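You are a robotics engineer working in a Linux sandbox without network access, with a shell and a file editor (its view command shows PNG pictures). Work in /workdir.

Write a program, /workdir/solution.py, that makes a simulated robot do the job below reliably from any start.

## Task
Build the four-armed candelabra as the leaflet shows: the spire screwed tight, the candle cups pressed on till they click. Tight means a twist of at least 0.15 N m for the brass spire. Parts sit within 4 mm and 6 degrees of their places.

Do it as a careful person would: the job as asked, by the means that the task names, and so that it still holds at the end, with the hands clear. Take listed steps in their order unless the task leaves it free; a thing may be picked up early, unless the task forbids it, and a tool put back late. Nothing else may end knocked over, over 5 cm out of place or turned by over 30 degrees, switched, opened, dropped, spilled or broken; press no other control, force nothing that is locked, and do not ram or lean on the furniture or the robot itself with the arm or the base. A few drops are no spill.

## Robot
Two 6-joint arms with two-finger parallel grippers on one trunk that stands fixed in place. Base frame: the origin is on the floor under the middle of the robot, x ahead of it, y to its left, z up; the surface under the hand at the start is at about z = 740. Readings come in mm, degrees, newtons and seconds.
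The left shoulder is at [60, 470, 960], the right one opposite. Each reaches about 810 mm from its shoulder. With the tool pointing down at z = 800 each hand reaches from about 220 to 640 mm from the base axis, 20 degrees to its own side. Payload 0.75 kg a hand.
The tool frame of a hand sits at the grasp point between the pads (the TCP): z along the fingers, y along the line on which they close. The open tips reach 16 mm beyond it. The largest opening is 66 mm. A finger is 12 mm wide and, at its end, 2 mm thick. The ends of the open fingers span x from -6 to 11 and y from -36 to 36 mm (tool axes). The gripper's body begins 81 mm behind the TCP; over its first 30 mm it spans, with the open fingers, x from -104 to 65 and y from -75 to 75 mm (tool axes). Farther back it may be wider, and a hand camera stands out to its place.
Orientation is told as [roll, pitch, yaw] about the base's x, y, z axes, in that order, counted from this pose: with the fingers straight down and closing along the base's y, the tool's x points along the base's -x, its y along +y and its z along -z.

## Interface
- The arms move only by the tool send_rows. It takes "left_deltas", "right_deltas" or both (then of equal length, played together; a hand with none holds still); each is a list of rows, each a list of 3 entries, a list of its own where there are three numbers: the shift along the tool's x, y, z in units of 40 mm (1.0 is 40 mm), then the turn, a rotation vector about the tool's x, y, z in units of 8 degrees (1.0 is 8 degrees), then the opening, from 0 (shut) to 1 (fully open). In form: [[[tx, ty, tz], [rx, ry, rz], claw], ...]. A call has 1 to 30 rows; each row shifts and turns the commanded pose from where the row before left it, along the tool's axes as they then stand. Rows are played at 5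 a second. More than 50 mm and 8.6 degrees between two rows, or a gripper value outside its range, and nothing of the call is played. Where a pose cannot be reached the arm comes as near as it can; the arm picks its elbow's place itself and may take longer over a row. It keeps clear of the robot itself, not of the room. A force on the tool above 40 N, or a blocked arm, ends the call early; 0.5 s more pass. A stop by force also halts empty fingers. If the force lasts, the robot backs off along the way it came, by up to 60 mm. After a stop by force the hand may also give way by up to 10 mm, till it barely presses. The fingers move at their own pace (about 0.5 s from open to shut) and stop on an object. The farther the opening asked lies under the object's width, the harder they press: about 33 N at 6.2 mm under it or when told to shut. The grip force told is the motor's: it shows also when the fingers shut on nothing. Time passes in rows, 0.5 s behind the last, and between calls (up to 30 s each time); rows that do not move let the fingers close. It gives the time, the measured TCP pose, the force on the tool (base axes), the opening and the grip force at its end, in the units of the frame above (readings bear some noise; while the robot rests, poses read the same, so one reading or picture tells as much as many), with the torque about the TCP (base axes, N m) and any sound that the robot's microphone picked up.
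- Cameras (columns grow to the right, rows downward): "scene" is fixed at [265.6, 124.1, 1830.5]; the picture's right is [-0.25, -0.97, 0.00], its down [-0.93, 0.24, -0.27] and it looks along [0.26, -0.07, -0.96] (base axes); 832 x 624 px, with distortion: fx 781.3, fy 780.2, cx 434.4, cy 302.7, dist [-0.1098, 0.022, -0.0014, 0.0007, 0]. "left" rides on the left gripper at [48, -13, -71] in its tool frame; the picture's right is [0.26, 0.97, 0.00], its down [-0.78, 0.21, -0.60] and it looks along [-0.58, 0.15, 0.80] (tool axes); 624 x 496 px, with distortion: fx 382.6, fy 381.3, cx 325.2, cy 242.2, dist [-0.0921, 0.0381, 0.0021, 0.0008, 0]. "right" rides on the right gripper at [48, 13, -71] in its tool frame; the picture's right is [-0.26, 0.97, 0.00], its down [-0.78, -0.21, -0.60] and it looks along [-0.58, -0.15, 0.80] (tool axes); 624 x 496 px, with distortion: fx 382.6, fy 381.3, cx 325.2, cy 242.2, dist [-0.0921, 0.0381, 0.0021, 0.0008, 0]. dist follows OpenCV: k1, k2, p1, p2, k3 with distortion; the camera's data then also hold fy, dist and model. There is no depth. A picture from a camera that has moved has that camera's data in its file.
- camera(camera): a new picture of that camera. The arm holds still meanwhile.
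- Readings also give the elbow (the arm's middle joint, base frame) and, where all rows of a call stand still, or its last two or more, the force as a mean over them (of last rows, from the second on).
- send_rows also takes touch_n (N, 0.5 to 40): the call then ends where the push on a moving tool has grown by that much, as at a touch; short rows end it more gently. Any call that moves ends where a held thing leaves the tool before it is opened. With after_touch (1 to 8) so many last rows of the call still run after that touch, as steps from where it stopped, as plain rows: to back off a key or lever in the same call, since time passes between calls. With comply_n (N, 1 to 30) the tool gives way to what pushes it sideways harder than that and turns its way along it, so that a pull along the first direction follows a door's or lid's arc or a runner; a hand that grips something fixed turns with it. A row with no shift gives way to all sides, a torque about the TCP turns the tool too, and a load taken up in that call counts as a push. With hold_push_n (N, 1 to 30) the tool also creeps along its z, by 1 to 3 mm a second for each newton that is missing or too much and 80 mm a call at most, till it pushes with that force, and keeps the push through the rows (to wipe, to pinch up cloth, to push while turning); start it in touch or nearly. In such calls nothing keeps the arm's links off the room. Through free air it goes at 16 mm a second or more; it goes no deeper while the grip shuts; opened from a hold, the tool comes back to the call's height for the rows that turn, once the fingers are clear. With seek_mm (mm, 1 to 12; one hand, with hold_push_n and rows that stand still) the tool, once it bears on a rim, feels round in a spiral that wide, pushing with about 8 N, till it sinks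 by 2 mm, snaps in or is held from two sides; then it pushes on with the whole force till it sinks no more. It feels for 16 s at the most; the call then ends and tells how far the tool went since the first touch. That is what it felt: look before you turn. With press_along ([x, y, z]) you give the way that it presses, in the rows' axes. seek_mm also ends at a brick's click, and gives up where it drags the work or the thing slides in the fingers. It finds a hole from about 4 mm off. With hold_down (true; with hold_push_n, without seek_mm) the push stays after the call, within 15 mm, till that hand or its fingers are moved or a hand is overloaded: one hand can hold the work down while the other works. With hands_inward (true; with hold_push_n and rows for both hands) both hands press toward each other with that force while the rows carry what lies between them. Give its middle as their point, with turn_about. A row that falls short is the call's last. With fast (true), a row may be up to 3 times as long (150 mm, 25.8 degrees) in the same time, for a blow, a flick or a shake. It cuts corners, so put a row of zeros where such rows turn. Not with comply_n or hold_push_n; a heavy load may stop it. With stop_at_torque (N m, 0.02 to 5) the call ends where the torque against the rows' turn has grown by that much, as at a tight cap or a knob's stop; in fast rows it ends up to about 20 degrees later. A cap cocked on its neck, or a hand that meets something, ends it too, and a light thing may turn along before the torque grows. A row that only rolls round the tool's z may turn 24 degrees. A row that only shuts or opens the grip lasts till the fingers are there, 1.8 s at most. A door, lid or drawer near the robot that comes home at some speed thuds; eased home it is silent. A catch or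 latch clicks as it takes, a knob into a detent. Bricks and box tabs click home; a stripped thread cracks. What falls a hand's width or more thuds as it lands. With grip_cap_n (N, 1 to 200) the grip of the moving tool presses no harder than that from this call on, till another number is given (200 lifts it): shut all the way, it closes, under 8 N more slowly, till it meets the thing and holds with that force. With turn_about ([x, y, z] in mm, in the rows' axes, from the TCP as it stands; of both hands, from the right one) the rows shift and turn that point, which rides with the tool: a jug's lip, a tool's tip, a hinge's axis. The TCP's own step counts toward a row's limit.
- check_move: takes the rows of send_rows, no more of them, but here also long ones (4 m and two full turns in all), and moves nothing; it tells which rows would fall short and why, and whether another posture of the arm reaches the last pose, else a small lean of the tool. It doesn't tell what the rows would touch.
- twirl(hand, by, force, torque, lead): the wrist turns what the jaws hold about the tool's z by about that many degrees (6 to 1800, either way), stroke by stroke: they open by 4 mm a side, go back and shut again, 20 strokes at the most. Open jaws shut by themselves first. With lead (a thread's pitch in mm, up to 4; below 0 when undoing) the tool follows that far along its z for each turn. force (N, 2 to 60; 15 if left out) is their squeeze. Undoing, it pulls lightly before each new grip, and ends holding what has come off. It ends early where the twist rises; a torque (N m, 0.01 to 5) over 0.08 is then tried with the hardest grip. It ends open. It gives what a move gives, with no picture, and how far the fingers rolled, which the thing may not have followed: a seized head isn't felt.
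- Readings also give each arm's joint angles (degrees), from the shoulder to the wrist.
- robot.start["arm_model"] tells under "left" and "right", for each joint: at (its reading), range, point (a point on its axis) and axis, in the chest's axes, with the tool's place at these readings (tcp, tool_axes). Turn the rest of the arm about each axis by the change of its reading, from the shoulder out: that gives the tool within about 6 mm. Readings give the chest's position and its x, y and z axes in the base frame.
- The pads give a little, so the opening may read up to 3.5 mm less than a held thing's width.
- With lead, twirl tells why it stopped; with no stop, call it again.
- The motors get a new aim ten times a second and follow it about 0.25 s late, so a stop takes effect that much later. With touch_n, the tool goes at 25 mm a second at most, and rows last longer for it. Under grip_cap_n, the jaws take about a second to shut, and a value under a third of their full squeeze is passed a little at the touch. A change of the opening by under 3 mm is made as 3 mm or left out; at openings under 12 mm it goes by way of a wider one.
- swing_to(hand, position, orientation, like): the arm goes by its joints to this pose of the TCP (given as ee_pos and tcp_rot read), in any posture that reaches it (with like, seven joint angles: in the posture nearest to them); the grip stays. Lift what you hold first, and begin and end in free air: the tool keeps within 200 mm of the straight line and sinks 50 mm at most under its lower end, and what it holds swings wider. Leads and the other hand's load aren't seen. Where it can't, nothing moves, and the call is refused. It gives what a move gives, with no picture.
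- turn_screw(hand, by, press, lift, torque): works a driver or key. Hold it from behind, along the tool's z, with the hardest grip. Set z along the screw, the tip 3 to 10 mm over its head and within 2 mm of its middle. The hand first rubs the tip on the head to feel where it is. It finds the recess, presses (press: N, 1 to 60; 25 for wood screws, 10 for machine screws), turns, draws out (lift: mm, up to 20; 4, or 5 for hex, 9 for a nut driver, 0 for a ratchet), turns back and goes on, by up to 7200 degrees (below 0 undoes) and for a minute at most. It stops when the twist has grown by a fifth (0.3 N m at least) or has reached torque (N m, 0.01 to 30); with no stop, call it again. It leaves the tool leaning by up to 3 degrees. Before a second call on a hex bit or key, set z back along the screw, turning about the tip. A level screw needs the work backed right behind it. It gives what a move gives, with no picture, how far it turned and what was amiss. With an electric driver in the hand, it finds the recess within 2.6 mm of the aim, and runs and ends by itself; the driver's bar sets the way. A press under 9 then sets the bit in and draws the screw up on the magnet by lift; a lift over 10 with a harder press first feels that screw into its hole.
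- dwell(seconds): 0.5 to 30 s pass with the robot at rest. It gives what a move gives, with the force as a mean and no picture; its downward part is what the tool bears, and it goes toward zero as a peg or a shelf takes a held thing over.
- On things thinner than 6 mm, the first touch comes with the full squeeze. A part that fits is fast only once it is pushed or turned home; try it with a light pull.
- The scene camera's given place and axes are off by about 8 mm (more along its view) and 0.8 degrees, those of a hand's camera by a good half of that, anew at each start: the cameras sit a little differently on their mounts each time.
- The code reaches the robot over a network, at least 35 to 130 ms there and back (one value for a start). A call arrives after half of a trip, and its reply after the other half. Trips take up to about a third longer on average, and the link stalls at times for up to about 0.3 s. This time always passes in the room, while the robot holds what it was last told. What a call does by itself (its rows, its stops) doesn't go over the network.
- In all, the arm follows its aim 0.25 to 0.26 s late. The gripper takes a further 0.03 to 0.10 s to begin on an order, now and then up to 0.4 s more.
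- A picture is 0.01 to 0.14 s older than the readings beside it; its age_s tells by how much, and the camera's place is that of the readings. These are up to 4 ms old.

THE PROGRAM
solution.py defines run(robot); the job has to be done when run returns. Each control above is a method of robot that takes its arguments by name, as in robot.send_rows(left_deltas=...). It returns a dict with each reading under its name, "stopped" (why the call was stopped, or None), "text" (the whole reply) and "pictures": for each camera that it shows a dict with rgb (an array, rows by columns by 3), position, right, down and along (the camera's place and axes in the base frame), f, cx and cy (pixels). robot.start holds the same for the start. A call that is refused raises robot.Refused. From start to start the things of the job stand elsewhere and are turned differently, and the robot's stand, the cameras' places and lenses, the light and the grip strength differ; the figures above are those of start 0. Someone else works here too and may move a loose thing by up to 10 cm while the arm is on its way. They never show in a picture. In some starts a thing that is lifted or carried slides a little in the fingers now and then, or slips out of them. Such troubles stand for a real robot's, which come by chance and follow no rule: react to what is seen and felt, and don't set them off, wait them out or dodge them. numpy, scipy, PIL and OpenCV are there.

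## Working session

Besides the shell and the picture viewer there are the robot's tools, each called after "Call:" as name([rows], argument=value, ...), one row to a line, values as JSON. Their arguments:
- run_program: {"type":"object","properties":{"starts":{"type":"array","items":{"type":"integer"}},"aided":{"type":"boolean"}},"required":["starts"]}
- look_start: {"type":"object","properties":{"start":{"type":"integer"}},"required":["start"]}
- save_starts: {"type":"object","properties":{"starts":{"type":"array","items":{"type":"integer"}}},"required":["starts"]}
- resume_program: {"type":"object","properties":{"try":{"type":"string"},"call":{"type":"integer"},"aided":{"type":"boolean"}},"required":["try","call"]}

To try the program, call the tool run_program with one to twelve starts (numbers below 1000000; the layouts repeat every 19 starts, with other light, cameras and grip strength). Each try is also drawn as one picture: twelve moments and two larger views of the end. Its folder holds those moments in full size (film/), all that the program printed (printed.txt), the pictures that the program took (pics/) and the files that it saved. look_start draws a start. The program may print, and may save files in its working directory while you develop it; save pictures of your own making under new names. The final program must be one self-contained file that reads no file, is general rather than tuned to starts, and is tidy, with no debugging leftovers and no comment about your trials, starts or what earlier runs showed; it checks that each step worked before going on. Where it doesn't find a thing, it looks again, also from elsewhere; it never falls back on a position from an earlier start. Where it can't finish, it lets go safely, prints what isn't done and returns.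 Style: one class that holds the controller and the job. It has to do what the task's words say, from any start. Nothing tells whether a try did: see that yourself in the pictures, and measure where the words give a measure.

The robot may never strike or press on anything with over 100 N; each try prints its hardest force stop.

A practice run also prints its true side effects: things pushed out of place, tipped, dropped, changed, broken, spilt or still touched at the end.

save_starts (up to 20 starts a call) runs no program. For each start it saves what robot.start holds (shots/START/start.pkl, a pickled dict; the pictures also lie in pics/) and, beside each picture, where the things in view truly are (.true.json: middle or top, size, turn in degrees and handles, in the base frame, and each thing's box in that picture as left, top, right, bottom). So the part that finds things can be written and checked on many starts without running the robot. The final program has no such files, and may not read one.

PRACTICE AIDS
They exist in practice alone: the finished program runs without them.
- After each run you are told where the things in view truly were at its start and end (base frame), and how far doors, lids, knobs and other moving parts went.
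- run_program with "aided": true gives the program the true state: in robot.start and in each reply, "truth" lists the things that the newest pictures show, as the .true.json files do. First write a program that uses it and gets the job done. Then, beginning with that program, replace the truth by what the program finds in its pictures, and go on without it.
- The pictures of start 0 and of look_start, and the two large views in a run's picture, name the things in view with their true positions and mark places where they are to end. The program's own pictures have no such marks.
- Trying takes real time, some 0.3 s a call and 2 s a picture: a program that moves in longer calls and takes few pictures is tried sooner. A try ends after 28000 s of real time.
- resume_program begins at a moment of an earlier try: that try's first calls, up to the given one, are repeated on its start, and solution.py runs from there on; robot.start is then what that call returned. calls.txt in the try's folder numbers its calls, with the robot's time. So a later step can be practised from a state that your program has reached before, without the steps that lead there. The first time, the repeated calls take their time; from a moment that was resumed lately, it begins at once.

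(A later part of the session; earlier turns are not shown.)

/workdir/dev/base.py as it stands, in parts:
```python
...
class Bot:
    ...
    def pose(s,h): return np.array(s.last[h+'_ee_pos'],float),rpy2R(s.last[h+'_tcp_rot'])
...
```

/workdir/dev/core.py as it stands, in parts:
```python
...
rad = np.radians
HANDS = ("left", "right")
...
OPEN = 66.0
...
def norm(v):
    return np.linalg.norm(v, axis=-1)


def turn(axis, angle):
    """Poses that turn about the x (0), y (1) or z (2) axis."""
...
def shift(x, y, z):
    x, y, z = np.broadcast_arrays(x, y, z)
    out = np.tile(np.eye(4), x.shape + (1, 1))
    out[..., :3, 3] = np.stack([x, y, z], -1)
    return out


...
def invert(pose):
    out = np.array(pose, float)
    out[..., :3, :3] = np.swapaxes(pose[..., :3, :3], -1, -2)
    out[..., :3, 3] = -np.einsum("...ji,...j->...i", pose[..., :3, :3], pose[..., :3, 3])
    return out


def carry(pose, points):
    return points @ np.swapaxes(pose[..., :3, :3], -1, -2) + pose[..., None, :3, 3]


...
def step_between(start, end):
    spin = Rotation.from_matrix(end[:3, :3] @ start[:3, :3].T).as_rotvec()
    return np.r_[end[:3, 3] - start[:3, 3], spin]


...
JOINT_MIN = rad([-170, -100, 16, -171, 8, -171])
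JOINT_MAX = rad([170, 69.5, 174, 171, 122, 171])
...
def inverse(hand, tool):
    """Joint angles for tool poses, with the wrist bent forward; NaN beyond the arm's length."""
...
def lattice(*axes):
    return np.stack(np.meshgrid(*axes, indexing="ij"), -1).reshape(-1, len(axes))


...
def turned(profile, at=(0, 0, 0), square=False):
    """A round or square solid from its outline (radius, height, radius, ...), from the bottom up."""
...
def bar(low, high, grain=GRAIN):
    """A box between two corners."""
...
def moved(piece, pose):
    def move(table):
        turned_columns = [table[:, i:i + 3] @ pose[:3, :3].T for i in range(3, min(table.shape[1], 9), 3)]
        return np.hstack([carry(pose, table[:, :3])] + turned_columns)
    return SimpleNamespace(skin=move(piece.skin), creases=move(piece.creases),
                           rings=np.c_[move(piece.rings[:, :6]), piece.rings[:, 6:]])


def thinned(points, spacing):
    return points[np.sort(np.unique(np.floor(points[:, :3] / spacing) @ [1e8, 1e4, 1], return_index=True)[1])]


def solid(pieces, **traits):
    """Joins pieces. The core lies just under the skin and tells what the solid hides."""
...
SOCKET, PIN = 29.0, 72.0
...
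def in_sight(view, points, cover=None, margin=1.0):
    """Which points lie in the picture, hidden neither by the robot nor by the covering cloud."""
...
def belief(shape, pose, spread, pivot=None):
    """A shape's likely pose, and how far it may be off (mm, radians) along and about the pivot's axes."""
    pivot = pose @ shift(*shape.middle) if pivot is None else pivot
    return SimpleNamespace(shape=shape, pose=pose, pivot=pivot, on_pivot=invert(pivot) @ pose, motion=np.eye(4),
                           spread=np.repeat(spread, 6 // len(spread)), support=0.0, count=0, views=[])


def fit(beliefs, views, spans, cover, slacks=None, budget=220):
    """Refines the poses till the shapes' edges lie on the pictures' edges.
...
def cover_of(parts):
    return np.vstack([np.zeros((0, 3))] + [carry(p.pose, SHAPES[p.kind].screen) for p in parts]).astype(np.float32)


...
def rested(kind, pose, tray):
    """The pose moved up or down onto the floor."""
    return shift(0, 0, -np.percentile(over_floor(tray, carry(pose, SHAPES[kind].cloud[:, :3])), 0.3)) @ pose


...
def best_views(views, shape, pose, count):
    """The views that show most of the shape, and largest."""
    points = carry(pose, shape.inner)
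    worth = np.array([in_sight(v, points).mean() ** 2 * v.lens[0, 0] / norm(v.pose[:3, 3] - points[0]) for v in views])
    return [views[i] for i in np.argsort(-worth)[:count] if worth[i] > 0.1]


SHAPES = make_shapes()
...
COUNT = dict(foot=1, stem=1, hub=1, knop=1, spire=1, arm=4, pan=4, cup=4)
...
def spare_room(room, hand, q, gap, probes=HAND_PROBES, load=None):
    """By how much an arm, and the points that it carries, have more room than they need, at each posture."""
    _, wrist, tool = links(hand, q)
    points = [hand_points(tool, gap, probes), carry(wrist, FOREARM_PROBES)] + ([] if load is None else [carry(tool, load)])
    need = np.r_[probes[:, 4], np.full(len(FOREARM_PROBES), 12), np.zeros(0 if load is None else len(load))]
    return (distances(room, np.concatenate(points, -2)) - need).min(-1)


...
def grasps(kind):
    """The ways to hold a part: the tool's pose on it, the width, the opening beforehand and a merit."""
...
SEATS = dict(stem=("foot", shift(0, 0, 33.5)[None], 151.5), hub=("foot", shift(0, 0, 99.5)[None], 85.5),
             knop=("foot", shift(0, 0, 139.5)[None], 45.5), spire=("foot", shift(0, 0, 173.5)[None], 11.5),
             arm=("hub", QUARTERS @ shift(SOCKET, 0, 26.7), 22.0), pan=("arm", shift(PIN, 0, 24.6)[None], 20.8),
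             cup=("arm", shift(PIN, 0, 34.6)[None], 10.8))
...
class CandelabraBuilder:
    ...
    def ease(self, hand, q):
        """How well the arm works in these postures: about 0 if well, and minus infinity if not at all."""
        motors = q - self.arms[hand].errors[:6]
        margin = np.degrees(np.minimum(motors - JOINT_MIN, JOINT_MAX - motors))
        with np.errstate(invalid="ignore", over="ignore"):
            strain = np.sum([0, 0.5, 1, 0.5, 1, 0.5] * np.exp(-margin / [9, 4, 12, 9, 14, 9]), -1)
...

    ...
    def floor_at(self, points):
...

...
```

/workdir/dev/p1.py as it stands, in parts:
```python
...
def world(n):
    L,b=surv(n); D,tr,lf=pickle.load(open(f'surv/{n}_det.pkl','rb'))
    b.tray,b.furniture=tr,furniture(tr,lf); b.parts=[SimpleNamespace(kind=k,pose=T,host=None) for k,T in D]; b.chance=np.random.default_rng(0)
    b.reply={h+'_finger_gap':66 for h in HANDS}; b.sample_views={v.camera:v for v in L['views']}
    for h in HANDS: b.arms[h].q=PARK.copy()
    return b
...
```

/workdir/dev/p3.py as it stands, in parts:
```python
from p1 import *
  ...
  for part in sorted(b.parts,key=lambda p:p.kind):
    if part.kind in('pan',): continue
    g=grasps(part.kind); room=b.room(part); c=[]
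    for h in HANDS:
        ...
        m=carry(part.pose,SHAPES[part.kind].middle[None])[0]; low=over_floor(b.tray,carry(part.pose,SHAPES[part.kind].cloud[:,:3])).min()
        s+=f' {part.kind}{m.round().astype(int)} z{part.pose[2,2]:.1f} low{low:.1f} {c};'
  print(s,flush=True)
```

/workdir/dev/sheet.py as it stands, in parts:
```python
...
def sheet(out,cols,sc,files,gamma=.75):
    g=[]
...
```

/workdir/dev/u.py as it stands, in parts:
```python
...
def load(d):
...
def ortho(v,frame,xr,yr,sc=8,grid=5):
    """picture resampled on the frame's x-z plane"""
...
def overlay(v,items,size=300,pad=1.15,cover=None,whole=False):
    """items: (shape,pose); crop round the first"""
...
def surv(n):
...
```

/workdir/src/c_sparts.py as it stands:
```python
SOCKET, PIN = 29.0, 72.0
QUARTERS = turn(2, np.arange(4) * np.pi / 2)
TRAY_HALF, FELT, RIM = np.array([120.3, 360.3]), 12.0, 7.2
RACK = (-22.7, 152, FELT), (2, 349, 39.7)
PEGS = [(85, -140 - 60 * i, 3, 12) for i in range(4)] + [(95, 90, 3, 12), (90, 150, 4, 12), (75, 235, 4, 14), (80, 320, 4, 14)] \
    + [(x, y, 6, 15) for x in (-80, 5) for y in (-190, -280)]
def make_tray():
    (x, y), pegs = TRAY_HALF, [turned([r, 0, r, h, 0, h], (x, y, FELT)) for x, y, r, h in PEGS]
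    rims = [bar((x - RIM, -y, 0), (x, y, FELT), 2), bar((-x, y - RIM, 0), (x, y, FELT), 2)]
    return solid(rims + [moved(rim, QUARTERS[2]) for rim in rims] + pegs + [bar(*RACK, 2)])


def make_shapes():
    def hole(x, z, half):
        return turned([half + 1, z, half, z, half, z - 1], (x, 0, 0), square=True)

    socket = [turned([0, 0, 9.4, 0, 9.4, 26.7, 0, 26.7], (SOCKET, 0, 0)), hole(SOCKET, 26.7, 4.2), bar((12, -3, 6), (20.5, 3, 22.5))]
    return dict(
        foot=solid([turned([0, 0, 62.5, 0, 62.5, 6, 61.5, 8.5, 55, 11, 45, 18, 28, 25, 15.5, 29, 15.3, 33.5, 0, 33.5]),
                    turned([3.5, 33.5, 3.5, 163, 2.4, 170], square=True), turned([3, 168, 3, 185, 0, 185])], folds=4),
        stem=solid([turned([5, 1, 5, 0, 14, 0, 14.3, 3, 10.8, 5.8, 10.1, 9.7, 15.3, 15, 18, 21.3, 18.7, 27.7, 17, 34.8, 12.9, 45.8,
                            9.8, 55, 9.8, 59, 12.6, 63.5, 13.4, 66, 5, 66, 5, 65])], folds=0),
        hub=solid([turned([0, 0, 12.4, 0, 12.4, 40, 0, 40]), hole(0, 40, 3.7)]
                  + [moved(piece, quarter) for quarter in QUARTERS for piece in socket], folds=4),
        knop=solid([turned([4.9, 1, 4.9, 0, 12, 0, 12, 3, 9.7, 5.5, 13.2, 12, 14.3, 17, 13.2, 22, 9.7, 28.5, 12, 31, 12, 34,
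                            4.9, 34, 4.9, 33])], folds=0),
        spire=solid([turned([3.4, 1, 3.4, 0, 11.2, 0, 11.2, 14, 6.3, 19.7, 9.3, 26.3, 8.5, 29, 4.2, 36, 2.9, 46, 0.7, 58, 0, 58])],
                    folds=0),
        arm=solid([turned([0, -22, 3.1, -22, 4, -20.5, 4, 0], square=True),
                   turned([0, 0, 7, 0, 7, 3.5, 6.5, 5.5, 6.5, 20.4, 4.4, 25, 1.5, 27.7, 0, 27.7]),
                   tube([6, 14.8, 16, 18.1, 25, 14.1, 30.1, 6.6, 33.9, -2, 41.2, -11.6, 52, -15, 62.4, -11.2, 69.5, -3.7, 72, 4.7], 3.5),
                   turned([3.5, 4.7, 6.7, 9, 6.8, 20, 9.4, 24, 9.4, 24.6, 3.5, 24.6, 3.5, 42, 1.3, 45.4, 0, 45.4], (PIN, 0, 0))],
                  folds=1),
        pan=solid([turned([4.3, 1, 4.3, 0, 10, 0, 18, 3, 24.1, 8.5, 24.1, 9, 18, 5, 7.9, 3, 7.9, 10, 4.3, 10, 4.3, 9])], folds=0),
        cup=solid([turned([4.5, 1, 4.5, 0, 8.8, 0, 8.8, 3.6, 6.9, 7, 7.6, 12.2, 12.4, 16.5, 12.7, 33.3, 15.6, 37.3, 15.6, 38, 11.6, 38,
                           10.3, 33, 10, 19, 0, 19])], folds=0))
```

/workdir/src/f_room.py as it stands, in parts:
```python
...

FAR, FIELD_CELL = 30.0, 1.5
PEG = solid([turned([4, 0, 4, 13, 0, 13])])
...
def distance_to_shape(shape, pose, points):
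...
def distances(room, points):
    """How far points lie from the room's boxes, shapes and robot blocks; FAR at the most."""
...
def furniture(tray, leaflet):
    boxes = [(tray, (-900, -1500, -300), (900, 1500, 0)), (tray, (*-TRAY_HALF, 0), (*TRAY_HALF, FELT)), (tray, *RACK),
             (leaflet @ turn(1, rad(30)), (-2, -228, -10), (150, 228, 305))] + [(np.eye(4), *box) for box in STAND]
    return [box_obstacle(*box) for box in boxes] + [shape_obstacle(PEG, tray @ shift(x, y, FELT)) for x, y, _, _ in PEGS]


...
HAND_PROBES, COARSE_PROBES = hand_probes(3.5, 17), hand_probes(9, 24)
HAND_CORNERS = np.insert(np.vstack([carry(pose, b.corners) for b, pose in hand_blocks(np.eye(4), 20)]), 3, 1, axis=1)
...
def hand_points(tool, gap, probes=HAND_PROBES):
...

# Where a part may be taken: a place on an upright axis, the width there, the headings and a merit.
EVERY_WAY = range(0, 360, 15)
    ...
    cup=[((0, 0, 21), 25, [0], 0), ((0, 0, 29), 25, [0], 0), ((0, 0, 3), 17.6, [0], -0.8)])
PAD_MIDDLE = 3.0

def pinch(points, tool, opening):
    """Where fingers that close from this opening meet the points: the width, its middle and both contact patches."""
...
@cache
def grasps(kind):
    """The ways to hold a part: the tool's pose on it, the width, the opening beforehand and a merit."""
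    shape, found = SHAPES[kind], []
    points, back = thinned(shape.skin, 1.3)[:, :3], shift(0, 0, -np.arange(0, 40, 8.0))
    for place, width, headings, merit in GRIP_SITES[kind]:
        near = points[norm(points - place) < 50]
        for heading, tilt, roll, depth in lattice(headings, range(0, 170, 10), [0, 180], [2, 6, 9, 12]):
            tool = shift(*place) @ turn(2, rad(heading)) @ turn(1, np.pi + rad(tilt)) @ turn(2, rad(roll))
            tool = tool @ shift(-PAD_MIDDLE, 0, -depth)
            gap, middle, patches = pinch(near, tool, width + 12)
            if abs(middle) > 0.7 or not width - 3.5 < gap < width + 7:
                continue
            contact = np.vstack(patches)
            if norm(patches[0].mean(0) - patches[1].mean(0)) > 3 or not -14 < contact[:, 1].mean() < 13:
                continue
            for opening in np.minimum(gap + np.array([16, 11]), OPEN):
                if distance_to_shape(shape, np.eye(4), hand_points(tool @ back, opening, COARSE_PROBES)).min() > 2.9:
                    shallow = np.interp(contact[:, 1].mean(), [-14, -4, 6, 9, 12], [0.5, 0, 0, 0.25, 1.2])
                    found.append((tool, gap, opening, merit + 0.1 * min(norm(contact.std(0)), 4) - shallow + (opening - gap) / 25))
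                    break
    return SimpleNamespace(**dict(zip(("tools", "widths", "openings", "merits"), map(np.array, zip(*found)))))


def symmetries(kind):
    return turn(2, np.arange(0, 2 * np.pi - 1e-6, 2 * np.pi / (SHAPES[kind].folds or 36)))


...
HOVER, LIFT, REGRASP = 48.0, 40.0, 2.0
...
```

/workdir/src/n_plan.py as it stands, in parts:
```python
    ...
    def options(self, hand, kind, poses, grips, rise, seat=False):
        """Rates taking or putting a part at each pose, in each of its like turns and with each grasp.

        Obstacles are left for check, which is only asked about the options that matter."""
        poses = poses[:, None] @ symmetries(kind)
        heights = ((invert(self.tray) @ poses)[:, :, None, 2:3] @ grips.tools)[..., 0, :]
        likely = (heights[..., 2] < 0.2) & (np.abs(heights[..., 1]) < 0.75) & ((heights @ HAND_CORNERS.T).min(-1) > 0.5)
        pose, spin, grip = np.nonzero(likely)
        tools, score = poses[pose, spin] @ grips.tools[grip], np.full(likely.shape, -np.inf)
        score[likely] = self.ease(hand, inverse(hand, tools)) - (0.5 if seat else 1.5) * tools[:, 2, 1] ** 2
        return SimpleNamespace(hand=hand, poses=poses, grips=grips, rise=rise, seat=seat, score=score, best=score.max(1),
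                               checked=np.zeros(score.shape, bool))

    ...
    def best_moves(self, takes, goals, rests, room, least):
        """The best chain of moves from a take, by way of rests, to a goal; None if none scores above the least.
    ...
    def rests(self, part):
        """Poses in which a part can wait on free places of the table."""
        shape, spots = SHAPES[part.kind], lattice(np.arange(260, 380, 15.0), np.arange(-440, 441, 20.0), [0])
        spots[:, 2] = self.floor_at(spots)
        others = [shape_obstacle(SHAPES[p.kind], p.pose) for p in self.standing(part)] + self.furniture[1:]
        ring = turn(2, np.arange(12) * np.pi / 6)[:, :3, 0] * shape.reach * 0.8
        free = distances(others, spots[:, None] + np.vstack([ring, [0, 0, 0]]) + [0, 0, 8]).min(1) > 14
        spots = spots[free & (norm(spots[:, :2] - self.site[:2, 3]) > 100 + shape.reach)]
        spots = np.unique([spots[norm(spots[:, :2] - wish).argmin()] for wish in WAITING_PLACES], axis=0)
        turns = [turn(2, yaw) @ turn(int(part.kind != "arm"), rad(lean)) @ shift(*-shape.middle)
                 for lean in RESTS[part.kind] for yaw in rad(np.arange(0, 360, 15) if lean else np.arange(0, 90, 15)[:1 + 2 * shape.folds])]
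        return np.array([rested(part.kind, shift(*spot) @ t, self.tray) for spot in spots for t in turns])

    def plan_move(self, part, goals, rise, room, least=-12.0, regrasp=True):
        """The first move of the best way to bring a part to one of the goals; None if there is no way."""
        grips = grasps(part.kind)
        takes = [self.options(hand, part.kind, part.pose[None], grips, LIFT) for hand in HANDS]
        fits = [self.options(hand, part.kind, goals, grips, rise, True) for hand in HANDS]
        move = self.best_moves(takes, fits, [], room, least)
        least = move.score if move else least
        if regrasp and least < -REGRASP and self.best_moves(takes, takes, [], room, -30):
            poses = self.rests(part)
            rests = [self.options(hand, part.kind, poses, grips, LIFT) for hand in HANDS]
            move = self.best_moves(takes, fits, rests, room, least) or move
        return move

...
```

```bash
cd /workdir && cat > dev/p4.py <<'EOF'
from p1 import *
site=eval(sys.argv[1])
b=world(22); b.site=shift(*site[:2],b.floor_at(np.array(site[:2],float)))@turn(2,rad(site[2]))
def P(k): return [p for p in b.parts if p.kind==k]
P('foot')[0].pose=b.site
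for k in ('stem','hub','knop','spire'): P(k)[0].pose=b.site@SEATS[k][1][0]
seats=P('hub')[0].pose@SEATS['arm'][1]
for p,s in zip(P('arm'),seats): p.pose=s
for h in ('left',):
  for i,part in enumerate(P('arm')):
    room=b.room(part); s=f'{h} seat{i} '
    for heading in (90,270):
      for place in ((0,0,7),(PIN,0,14)):
        s+=' | '
        for roll in (0,180):
          for tl in range(30,131,10):
            tool=part.pose@shift(*place)@turn(2,rad(heading))@turn(1,np.pi+rad(tl))@turn(2,rad(roll))@shift(-3,0,-10)
            q=inverse(h,tool); e=b.ease(h,q)
            if not np.isfinite(q).all(): s+='r'
            elif e==-np.inf: s+=str(1+np.argmax((q<JOINT_MIN+.03)|(q>JOINT_MAX-.03)))
            elif spare_room(b.furniture,h,q[None],24)[0]<0: s+='f'
            elif spare_room(room,h,q[None],24)[0]<0: s+='c'
            else: s+='.'
          s+=' '
    print(s)
g=grasps('arm'); T=g.tools
m=(np.abs(T[:,2,1])<.01)&(np.abs(T[:,1,1])<.01)&(T[:,1,2]>0)
for t in T[m]:
    c=carry(t,np.array([[3,0,0.]]))[0]
import collections
D=collections.defaultdict(list)
for t,w,me in zip(T[m],g.widths[m],g.merits[m]):
    D[(round(t[0,3]/72),round(np.degrees(np.arccos(-t[2,2]))))].append((round(abs(t[1,3]/t[1,2])),round(me,1)))
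for k in sorted(D): print(k,[(a,float(c)) for a,c in D[k]])
EOF
python3 dev/p4.py 330,30,0;  python3 dev/p4.py 330,60,35 | head -4
```

```text
left seat0  | ccccccfffff cccccccccff  | ......ffff2 .........f2  | rrrrrrrrrrr rrrrrrrrrrr  | rrrrrrrrrrr rrrrrrrrrrr 
left seat1  | cffffffffff cffffffffff  | ffffffffff5 ffffffffff5  | cccrrrrrrrr cccrrrrrrrr  | ....5222222 ....5222222 
left seat2  | 3rrrrrrrrrr crrrrrrrrrr  | .rrrrrrrrrr .5rrrrrrrrr  | ccccccfffff cccccccc666  | f...ffffff5 ff....66665 
left seat3  | rrrrrrrrrrr rrrrrrrrrrr  | rrrrrrrrrrr rrrrrrrrrrr  | cfffffffff2 cfffffffff2  | .fffffff222 .fffffff222 
(0, 130) [(15, 0.1)]
(0, 150) [(7, 0.1), (17, 0.2)]
(0, 160) [(4, 0.2), (20, 0.2)]
(1, 0) [(24496859029793052, 0.5), (24496859029793048, 0.7), (24496859029793048, 0.7), (24496859029793044, 0.7), (24496859029793056, 0.5), (24496859029793060, 0.7), (24496859029793060, 0.7), (24496859029793064, 0.7)]
(1, 10) [(19, 0.6), (23, 0.7), (26, 0.7), (29, 0.7), (15, 0.6), (11, 0.7), (8, 0.7), (5, 0.7)]
(1, 20) [(10, 0.6), (14, 0.7), (17, 0.7), (20, 0.7), (6, 0.6), (2, 0.7), (1, 0.7), (4, 0.7)]
(1, 30) [(7, 0.6), (11, 0.8), (14, 0.8), (17, 0.7), (3, 0.6), (1, 0.8), (4, 0.8), (7, 0.8)]
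(1, 40) [(6, 0.7), (10, 0.8), (13, 0.7), (16, 0.7), (2, 0.7), (2, 0.8), (5, 0.8), (8, 0.7)]
(1, 50) [(5, 0.8), (9, 0.7), (12, 0.7), (15, 0.6), (1, 0.8), (3, 0.8), (6, 0.7), (9, 0.7)]
(1, 60) [(4, 0.7), (8, 0.7), (11, 0.6), (14, 0.6), (0, 0.7), (4, 0.7), (7, 0.7), (10, 0.6)]
(1, 70) [(3, 0.7), (7, 0.7), (10, 0.7), (13, 0.7), (1, 0.7), (5, 0.7), (8, 0.7), (11, 0.6)]
(1, 80) [(3, 0.7), (7, 0.7), (10, 0.7), (13, -0.3), (1, 0.7), (5, 0.7), (8, 0.7)]
(1, 90) [(2, 0.7), (6, 0.7), (9, 0.5), (12, -0.3), (2, 0.7), (6, 0.7), (9, 0.6), (12, -0.3)]
(1, 100) [(1, 0.7), (5, 0.6), (8, 0.4), (11, -0.3), (3, 0.7), (7, 0.7), (10, 0.4), (13, -0.3)]
(1, 110) [(1, 0.7), (5, 0.5), (8, 0.3), (11, -0.3), (3, 0.7), (7, 0.5), (10, 0.3), (13, -0.3)]
(1, 120) [(0, 0.4), (4, -0.3), (10, -0.3), (4, 0.6), (8, -0.2), (11, -0.3), (14, -0.3)]
(1, 130) [(9, -0.3), (5, -0.1), (15, -0.4)]
left seat0  | 6cc44444444 ccc44444444  | .......ffff .....666665  | 2rrrrrrrrrr 5rrrrrrrrrr  | rrrrrrrrrrr rrrrrrrrrrr 
left seat1  | cffffffff22 cffffffff22  | ffffffff552 ffffffff555  | ccccccfff22 ccccccccf22  | ......fff55 .........55 
left seat2  | rrrrrrrrrrr 5rrrrrrrrrr  | rrrrrrrrrrr rrrrrrrrrrr  | ccffffffff4 ccff6444444  | fffffffffff ffffff66665 
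left seat3  | ccccccf2222 ccccccc2222  | rrrrrrrrrrr rrrrrrrrrrr  | ccfffff2222 ccfffff2222  | rrrrrrrrrrr rrrrrrrrrrr 
```

```bash
cd /workdir && cat > dev/r1.py <<'EOF'
from u import *
ims=[]
for n in (26,29,33):
    L,b=surv(n); V=L['views']; D,tr,lf=pickle.load(open(f'surv/{n}_det.pkl','rb'))
    fr=tr@shift(0,0,39.7)@turn(2,rad(90))@turn(0,-np.pi/2)
    c=carry(tr,np.array([[-10,y,40.] for y in range(160,350,10)]))
    vs=sorted(V[1:],key=lambda v:-(in_sight(v,c).mean()**2/norm(v.pose[:3,3]-c.mean(0))))[:2]
    ims+=[ortho(v,fr,(145,355),(-8,30),8,10) for v in vs]
cv2.imwrite('view/a.png',np.vstack(ims))
EOF
python3 dev/r1.py
```

```text
(no output)
```

View /workdir/view/a.png

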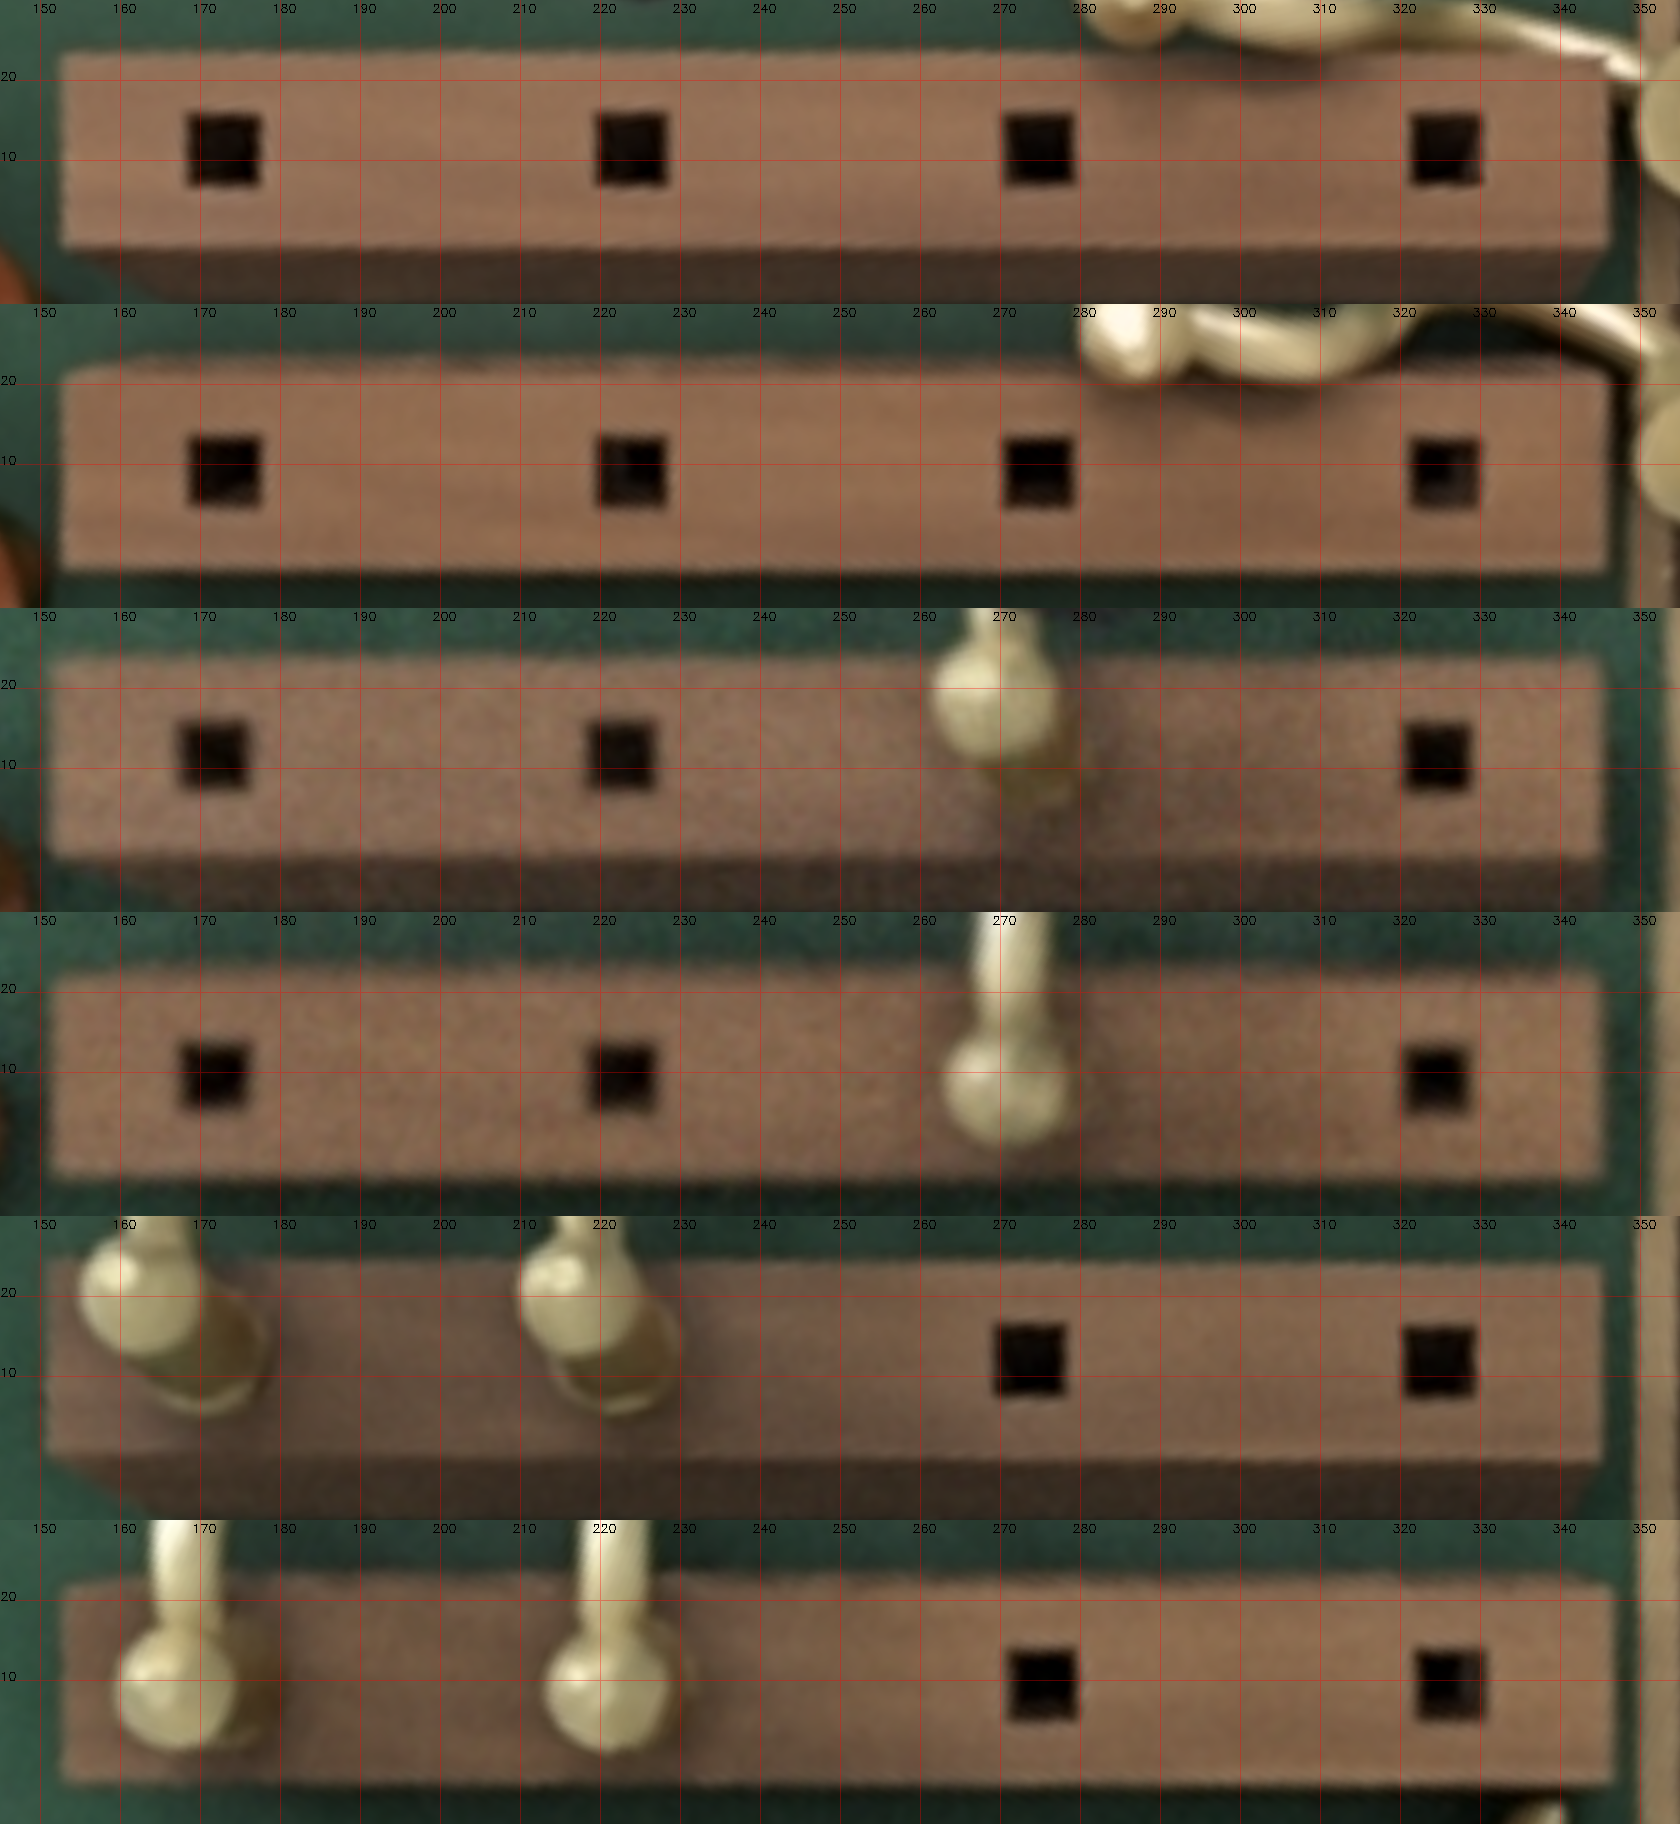

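```bash
cd /workdir && cat > dev/r2.py <<'EOF'
from u import *
def hole(y,h): return turned([h+1,0,h,0,h,-1],(0,y,0),square=True)
for half,hw,hl in ((4.4,12,95),):
  sh=solid([bar((-hw,-hl,-28),(hw,hl,0),1.5)]+[hole(y,half) for y in (-75,-25,25,75)])
  for n in (19,23,26,29,33,36):
    L,b=surv(n); V=L['views']; D,tr,lf=pickle.load(open(f'surv/{n}_det.pkl','rb')); P=[SimpleNamespace(kind=k,pose=T) for k,T in D]
    T=tr@shift(-10,250,42); vs=best_views(V,sh,T,9)
    r=fit([belief(sh,T,(4.,.02))],vs,(5,3,2,1.5),cover_of(P),budget=600)
    a=[(invert(tr)@T)[:3,3] for k,T in D if k=='arm' and T[2,2]>.9]
    print(n,step_between(np.eye(4),invert(tr)@r.pose)*[1,1,1,57,57,57],round(r.support,2),a)
sheet('view/a.png',3,1,[overlay(v,[(sh,r.pose)],600,(0,y,0,40)) for v in vs[:2] for y in (-70,0,70)],gamma=1)
EOF
python3 dev/r2.py
```

```text
19 [-10.4 249.4  47.3   0.1   0.3   0.2] 0.28 []
23 [ -9.8 250.8  47.5  -0.    1.2  -0. ] 0.25 [array([ -9.7, 225.6,  47.2]), array([ -9.7, 275.5,  46.6])]
26 [ -9.5 250.2  46.   -0.1  -0.8  -0.1] 0.29 [array([-35.7, 287.3,  35.4])]
29 [ -9.6 249.8  46.1  -0.2   2.7  -0. ] 0.27 [array([-10.1, 274.5,  46.1])]
33 [-10.  250.4  46.4  -0.2   0.7  -0. ] 0.25 [array([-10.2, 225.4,  46.2]), array([-10. , 175.2,  46.7])]
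36 [ -9.4 252.4  45.3   0.    0.9  -0.1] 0.24 [array([-10.1, 177.3,  45.6])]
```

View /workdir/view/a.png

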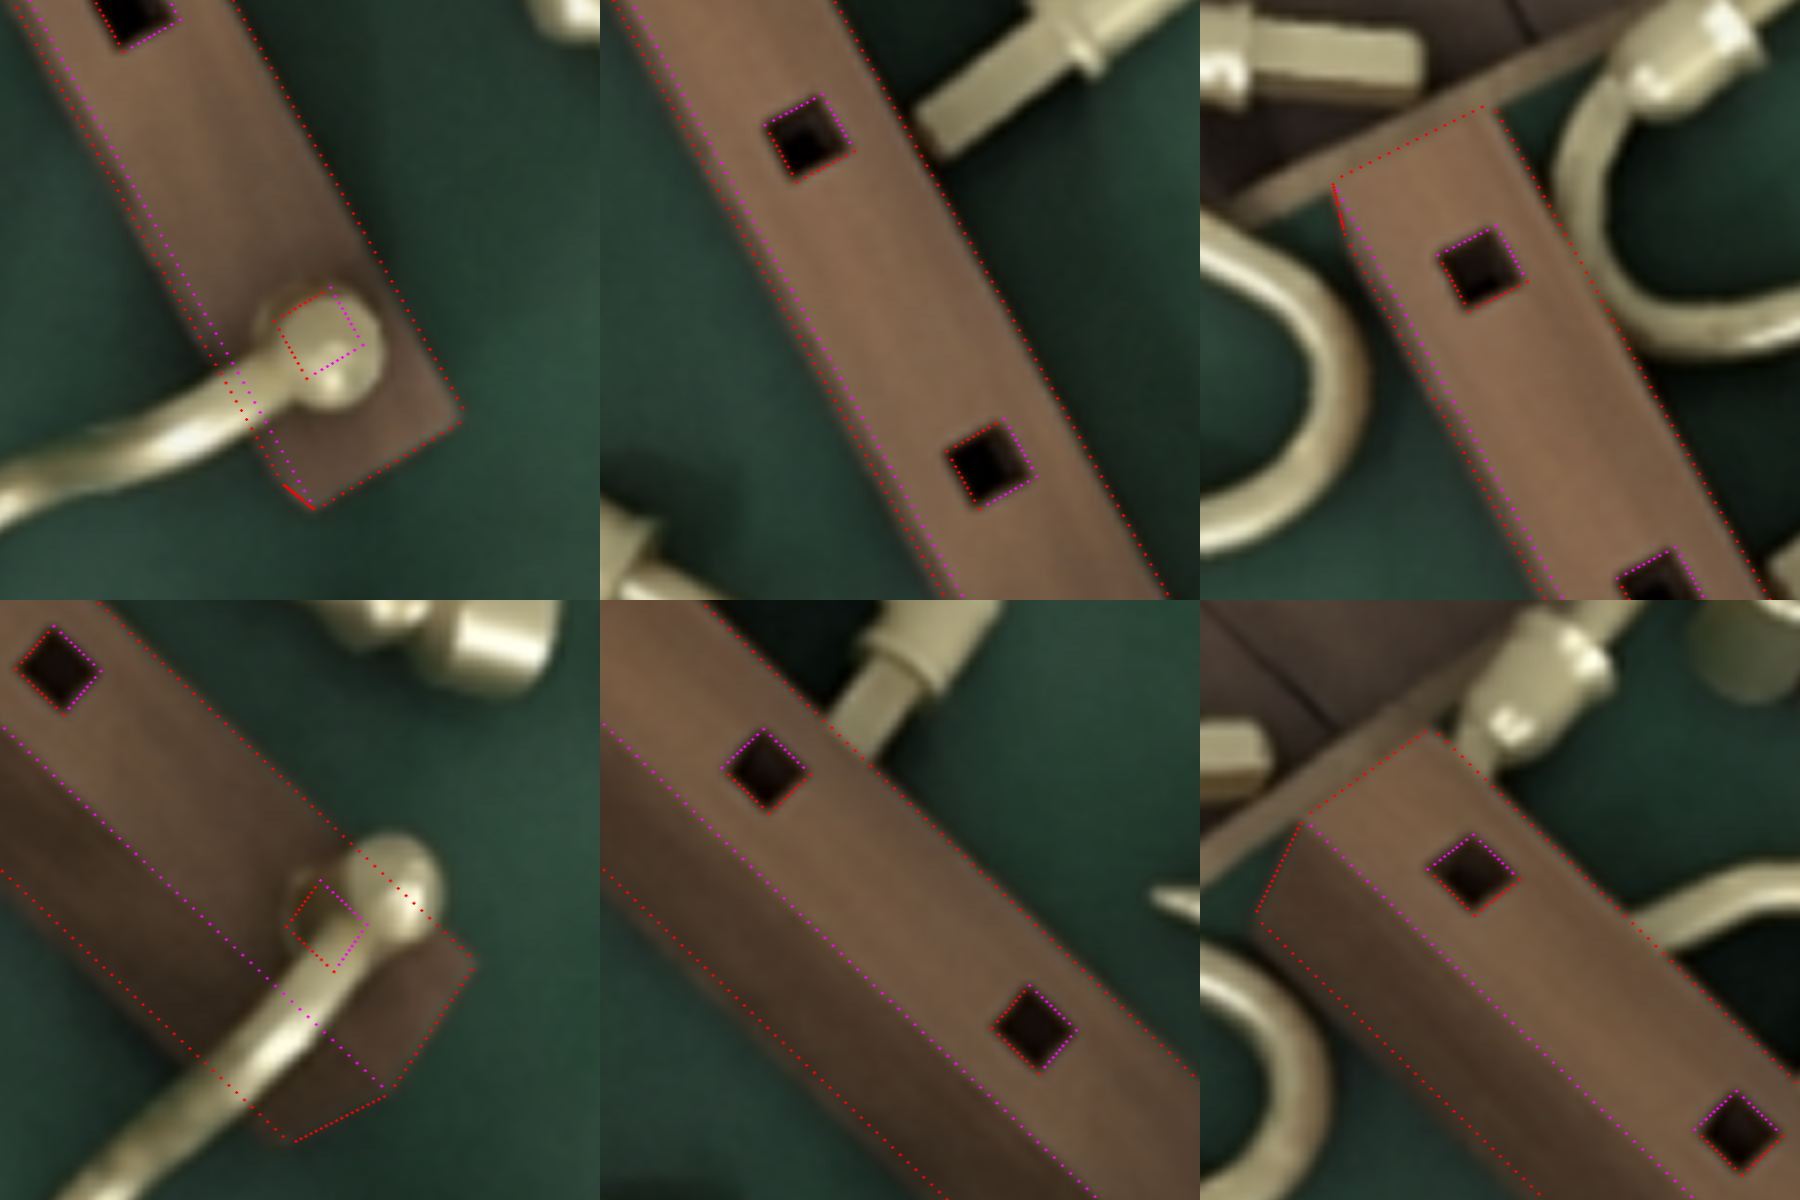

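```bash
cd /workdir && python3 - <<'EOF'
import re
def sub(f,a,b,cnt=1):
    s=open(f).read(); assert a in s,(f,a); open(f,'w').write(s.replace(a,b,cnt))
f='src/c_sparts.py'
sub(f,"RACK = (-22.7, 152, FELT), (2, 349, 39.7)\n","RACK_PLACE, RACK_HOLES = shift(-10, 250, 46), (-75, -25, 25, 75)\n")
sub(f," + pegs + [bar(*RACK, 2)])"," + pegs + [moved(SHAPES[\"rack\"], RACK_PLACE)])")
sub(f,"""    def hole(x, z, half):
        return turned([half + 1, z, half, z, half, z - 1], (x, 0, 0), square=True)
""","""    def hole(x, y, z, half):
        return turned([half + 1, z, half, z, half, z - 1], (x, y, 0), square=True)
""")
sub(f,"hole(SOCKET, 26.7, 4.2)","hole(SOCKET, 0, 26.7, 4.2)")
sub(f,"hole(0, 40, 3.7)","hole(0, 0, 40, 3.7)")
sub(f,"    return dict(\n","    return dict(\n        rack=solid([bar((-12, -95, -32), (12, 95, 0), 1.2)] + [hole(0, y, 0, 4.4) for y in RACK_HOLES], folds=2),\n")
f='src/f_room.py'
sub(f,"boxes = [(tray, (-900, -1500, -300), (900, 1500, 0)), (tray, (*-TRAY_HALF, 0), (*TRAY_HALF, FELT)), (tray, *RACK),",
 "boxes = [(tray, (-900, -1500, -300), (900, 1500, -GRAZE)), (tray, (*-TRAY_HALF, -9), (*TRAY_HALF, FELT - GRAZE)),")
sub(f,"FAR, FIELD_CELL = 30.0, 1.5","FAR, FIELD_CELL, GRAZE = 30.0, 1.5, 1.5")
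s=open(f).read(); a=s.index('# Where a part may be taken'); b=s.index('PAD_MIDDLE =')
s=s[:a]+'''# Where a part may be taken: a place, the width there, the fingers' headings and skews in degrees, and a merit.
EVERY_WAY, SKEWED = range(0, 360, 15), range(-75, 91, 15)
GRIP_SITES = dict(
    foot=[((0, 0, 150), 7, [0], [0], 0), ((0, 0, 110), 7, [0], [0], -0.2)],
    stem=[((0, 0, 27), 37.4, [0], [0], 0), ((0, 0, 58), 20, [0], [0], -0.8)],
    hub=[((0, 0, 33), 24.8, [0, 22, 45, 68], [0], 0), ((0, 0, 25), 24.8, [45], [0], 0),
         ((SOCKET, 0, 17), 18.8, range(0, 360, 30), [0], -0.8)],
    knop=[((0, 0, 17), 28.6, [0], [0], 0)],
    spire=[((0, 0, 8), 22.4, [0], [0], 0), ((0, 0, 12), 22.4, [0], [0], 0), ((0, 0, 26.5), 18.6, [0], [0], -0.1)],
    arm=[((0, 0, 7), 13, EVERY_WAY, [0], 0), ((0, 0, 15), 13, EVERY_WAY, [0], 0), ((PIN, 0, 14), 13.6, EVERY_WAY, [0], -0.1)],
    pan=[((0, 0, 8.7), 48.2, [0], [0], 0)],
    cup=[((0, 0, 21), 25, [0], [0], 0), ((0, 0, 29), 25, [0], [0], 0), ((0, 0, 3), 17.6, [0], [0], -0.8)])
# Grasps that are only good enough to fetch a part from an awkward place.
ROUGH_SITES = dict(
    foot=[], pan=[], hub=[((0, 0, 20), 40, [0, 45], [90], 0)],
    stem=[((0, 0, z), width, [0], SKEWED[2:9], 0) for z, width in ((24, 38), (32, 38), (57, 24))],
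    knop=[((0, 0, 17), 34, [0], SKEWED, 0)],
    spire=[((0, 0, z), width, [0], SKEWED[1:10], 0) for z, width in ((5, 24), (9, 24), (26, 19), (38, 8))],
    arm=[((x, 0, z), width, [75, 90, 105, 255, 270, 285], [skew, -skew], merit) for x, z, width, skew, merit in (
        (0, -12, 8, 0, 0), (0, 20, 13, 0, 0), (PIN, 12, 14, 0, 0), (PIN, 33, 7, 0, -0.5), (31, 4.5, 7, 25, -0.5),
        (17, 18, 7, 90, -0.5), (52, -15, 7, 90, -0.5))],
    cup=[((0, 0, z), width, [0], SKEWED, 0) for z, width in ((5, 20), (19, 38), (23, 32), (28, 32))])
'''+s[b:]
a=s.index('@cache\ndef grasps'); b=s.index('def symmetries')
s=s[:a]+'''@cache
def grasps(kind, rough=False):
    """The ways to hold a part: the tool's pose on it, the width, the opening beforehand and a merit."""
    shape, found = SHAPES[kind], []
    points, back = thinned(shape.skin, 1.3)[:, :3], shift(0, 0, -np.arange(0, 40, 8.0))
    depths, offside, spares = ([8, 12, 14.5], 0.4, [12, 7]) if rough else ([2, 6, 9, 12], 0, [16, 11, 8])
    for place, width, headings, skews, merit in GRIP_SITES[kind] * (kind != "arm" or not rough) + ROUGH_SITES[kind] * rough:
        near = points[norm(points - place) < 50]
        for heading, skew, tilt, depth in lattice(headings, skews, range(0, 170, 10), depths):
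            for roll in (0, 180):
                tool = shift(*place) @ turn(2, rad(heading)) @ turn(0, rad(skew)) @ turn(1, rad(180 + tilt)) @ turn(2, rad(roll))
                tool = tool @ shift(-PAD_MIDDLE, 0, -depth)
                gap, middle, patches = pinch(near, tool, width + 12)
                if abs(middle) > 0.7 + 10 * offside or not 0.9 * width - 1 - 20 * offside < gap < width + 7:
                    continue
                tool, contact = tool @ shift(0, middle * rough, 0), np.vstack(patches)
                askew = norm(patches[0].mean(0) - patches[1].mean(0))
                if askew > max(3, offside * gap) or not -14 < contact[:, 1].mean() < 13 + 2 * rough:
                    continue
                for opening in np.minimum(gap + np.array(spares), OPEN):
                    if distance_to_shape(shape, np.eye(4), hand_points(tool @ back, opening, COARSE_PROBES)).min() > 2.2:
                        shallow = np.interp(contact[:, 1].mean(), [-14, -4, 6, 9, 12, 15], [0.5, 0, 0, 0.25, 1.2, 2.5])
                        firm = 0.1 * min(norm(contact.std(0)), 4) - 3 * rough * askew / gap
                        found.append((tool, gap, opening, merit + firm - shallow + (opening - gap) / 25))
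                        break
    return SimpleNamespace(**dict(zip(("tools", "widths", "openings", "merits"), map(np.array, zip(*found)))))


'''+s[b:]
open(f,'w').write(s)
f='src/n_plan.py'
sub(f,"((heights @ HAND_CORNERS.T).min(-1) > 0.5)\n        pose, spin, grip = np.nonzero(likely)","(heights[..., 3] > 5)\n        likely[likely] = (heights[likely] @ HAND_CORNERS.T).min(-1) > -GRAZE\n        pose, spin, grip = np.nonzero(likely)")
sub(f,"""        return np.array([rested(part.kind, shift(*spot) @ t, self.tray) for spot in spots for t in turns])""",
"""        poses = [rested(part.kind, shift(*spot) @ t, self.tray) for spot in spots for t in turns]
        if part.kind == "arm":
            room, body = self.room(part, self.rack), shape.cloud[::4, :3]
            upright = [self.rack.pose @ shift(0, y, 0) @ way for y in RACK_HOLES for way in QUARTERS[::2]]
            poses += [pose for pose in upright if distances(room, carry(pose, body)).min() > 6]
        return np.array(poses)""")
sub(f,"""    def plan_move(self, part, goals, rise, room, least=-12.0, regrasp=True):
        \"\"\"The first move of the best way to bring a part to one of the goals; None if there is no way.\"\"\"
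""","""    def plan_fetch(self, part, room):
        \"\"\"The best rough grasp of a part; None if there is none.\"\"\"
        takes = [self.options(hand, part.kind, part.pose[None], grasps(part.kind, True), LIFT) for hand in HANDS]
        return self.best_moves(takes, takes, [], room, -30)

    def plan_move(self, part, goals, rise, room, least=-12.0, regrasp=True):
        \"\"\"The first move of the best way to bring a part to one of the goals; None if there is no way.\"\"\"
""")
f='dev/p1.py'
sub(f,"b.chance=","b.rack=SimpleNamespace(kind='rack',pose=tr@RACK_PLACE,host=None); b.parts.append(b.rack); b.chance=")
f='dev/p3.py'
sub(f,"in('pan',)","in('pan','rack')")
sub(f,"        s+=f' {part.kind}","        t0=time.time(); r=b.plan_fetch(part,room); c.append(r and (round(r.score,1).item(),round(tilt(r.start@r.grasp)),round(r.width),round(time.time()-t0)))\n        s+=f' {part.kind}")
EOF
dev/mk.sh dev/exp4.py; cd dev; python3 -c "
from u import *
for k in COUNT:
    for r in (0,1):
        t=time.time(); print(k,r,len(grasps(k,bool(r)).tools),round(time.time()-t,1),end='; ')
"; cd ..; echo; (python3 dev/p3.py $(seq 19 28) >/tmp/a & python3 dev/p3.py $(seq 29 37) > /tmp/b; wait); cat /tmp/a /tmp/b
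```

```text
foot 0 198 0.3; foot 1 152 0.1; stem 0 229 0.1; stem 1 1056 0.6; hub 0 466 0.7; hub 1 720 0.7; knop 0 136 0.0; knop 1 1131 0.4; spire 0 393 0.1; spire 1 1469 0.9; arm 0 3584 2.0; arm 1 2479 1.9; pan 0 136 0.0; pan 1 102 0.0; cup 0 334 0.1; cup 1 2413 1.4; 
19: arm[435 348 764] z-0.0 low2.7 [(391, 0), (0, 0), (-0.2, 3, 7, 2)]; arm[413 397 757] z0.1 low1.2 [(397, 1), (0, 0), (-1.5, 20, 8, 0)];
20:
21: cup[636  39 761] z0.2 low1.2 [(120, 4), (0, 0), (-2.3, 40, 33, 2)];
22: cup[ 677 -141  754] z0.2 low0.5 [(0, 0), (56, 0), (-0.5, 42, 38, 0)];
23: cup[619  20 760] z0.2 low0.7 [(112, 0), (16, 0), (-0.9, 43, 39, 0)];
24: cup[ 691 -202  753] z0.2 low1.3 [(0, 0), (165, 8), (-0.4, 32, 39, 0)]; spire[677  73 754] z0.1 low1.5 [(0, 0), (0, 0), None];
25: cup[625 -27 766] z0.2 low0.5 [(9, 0), (115, 0), (-1.5, 40, 38, 0)]; spire[628  38 765] z-0.0 low0.3 [(105, 0), (0, 0), (-3.3, 40, 18, 0)];
26: cup[612  22 762] z0.2 low0.6 [(183, 1), (0, 0), (-1.7, 50, 35, 0)];
27:
28:
29: arm[435 300 749] z0.2 low1.7 [(127, 3), (0, 0), (-0.9, 16, 8, 2)]; cup[618  29 765] z0.2 low0.8 [(156, 1), (9, 0), (-2.2, 37, 42, 2)];
30: cup[691 -93 756] z0.2 low1.4 [(0, 0), (23, 0), None]; spire[668 -56 756] z0.0 low1.4 [(0, 0), (0, 0), None];
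31: knop[633  29 767] z1.0 low2.7 [(70, 6), (0, 0), (-2.2, 40, 27, 0)];
32: cup[660  22 762] z-0.2 low0.6 [(28, 0), (0, 0), None];
33: cup[ 735 -293  751] z-0.2 low-2.0 [(0, 0), (191, 4), (-0.9, 51, 39, 0)]; spire[ 686 -194  745] z-0.1 low1.3 [(0, 0), (110, 4), (-1.8, 41, 29, 0)];
34: arm[506 343 762] z0.2 low3.0 [(335, 4), (0, 0), (-0.6, 9, 7, 0)];
35: arm[460  61 765] z0.2 low2.5 [(160, 5), (83, 8), (-0.4, 19, 10, 0)];
36: knop[607  16 770] z1.0 low0.4 [(112, 9), (45, 4), (-0.8, 40, 27, 0)];
37: cup[ 670 -210  756] z0.2 low-2.1 [(0, 0), (279, 0), (-0.6, 33, 34, 0)];
```

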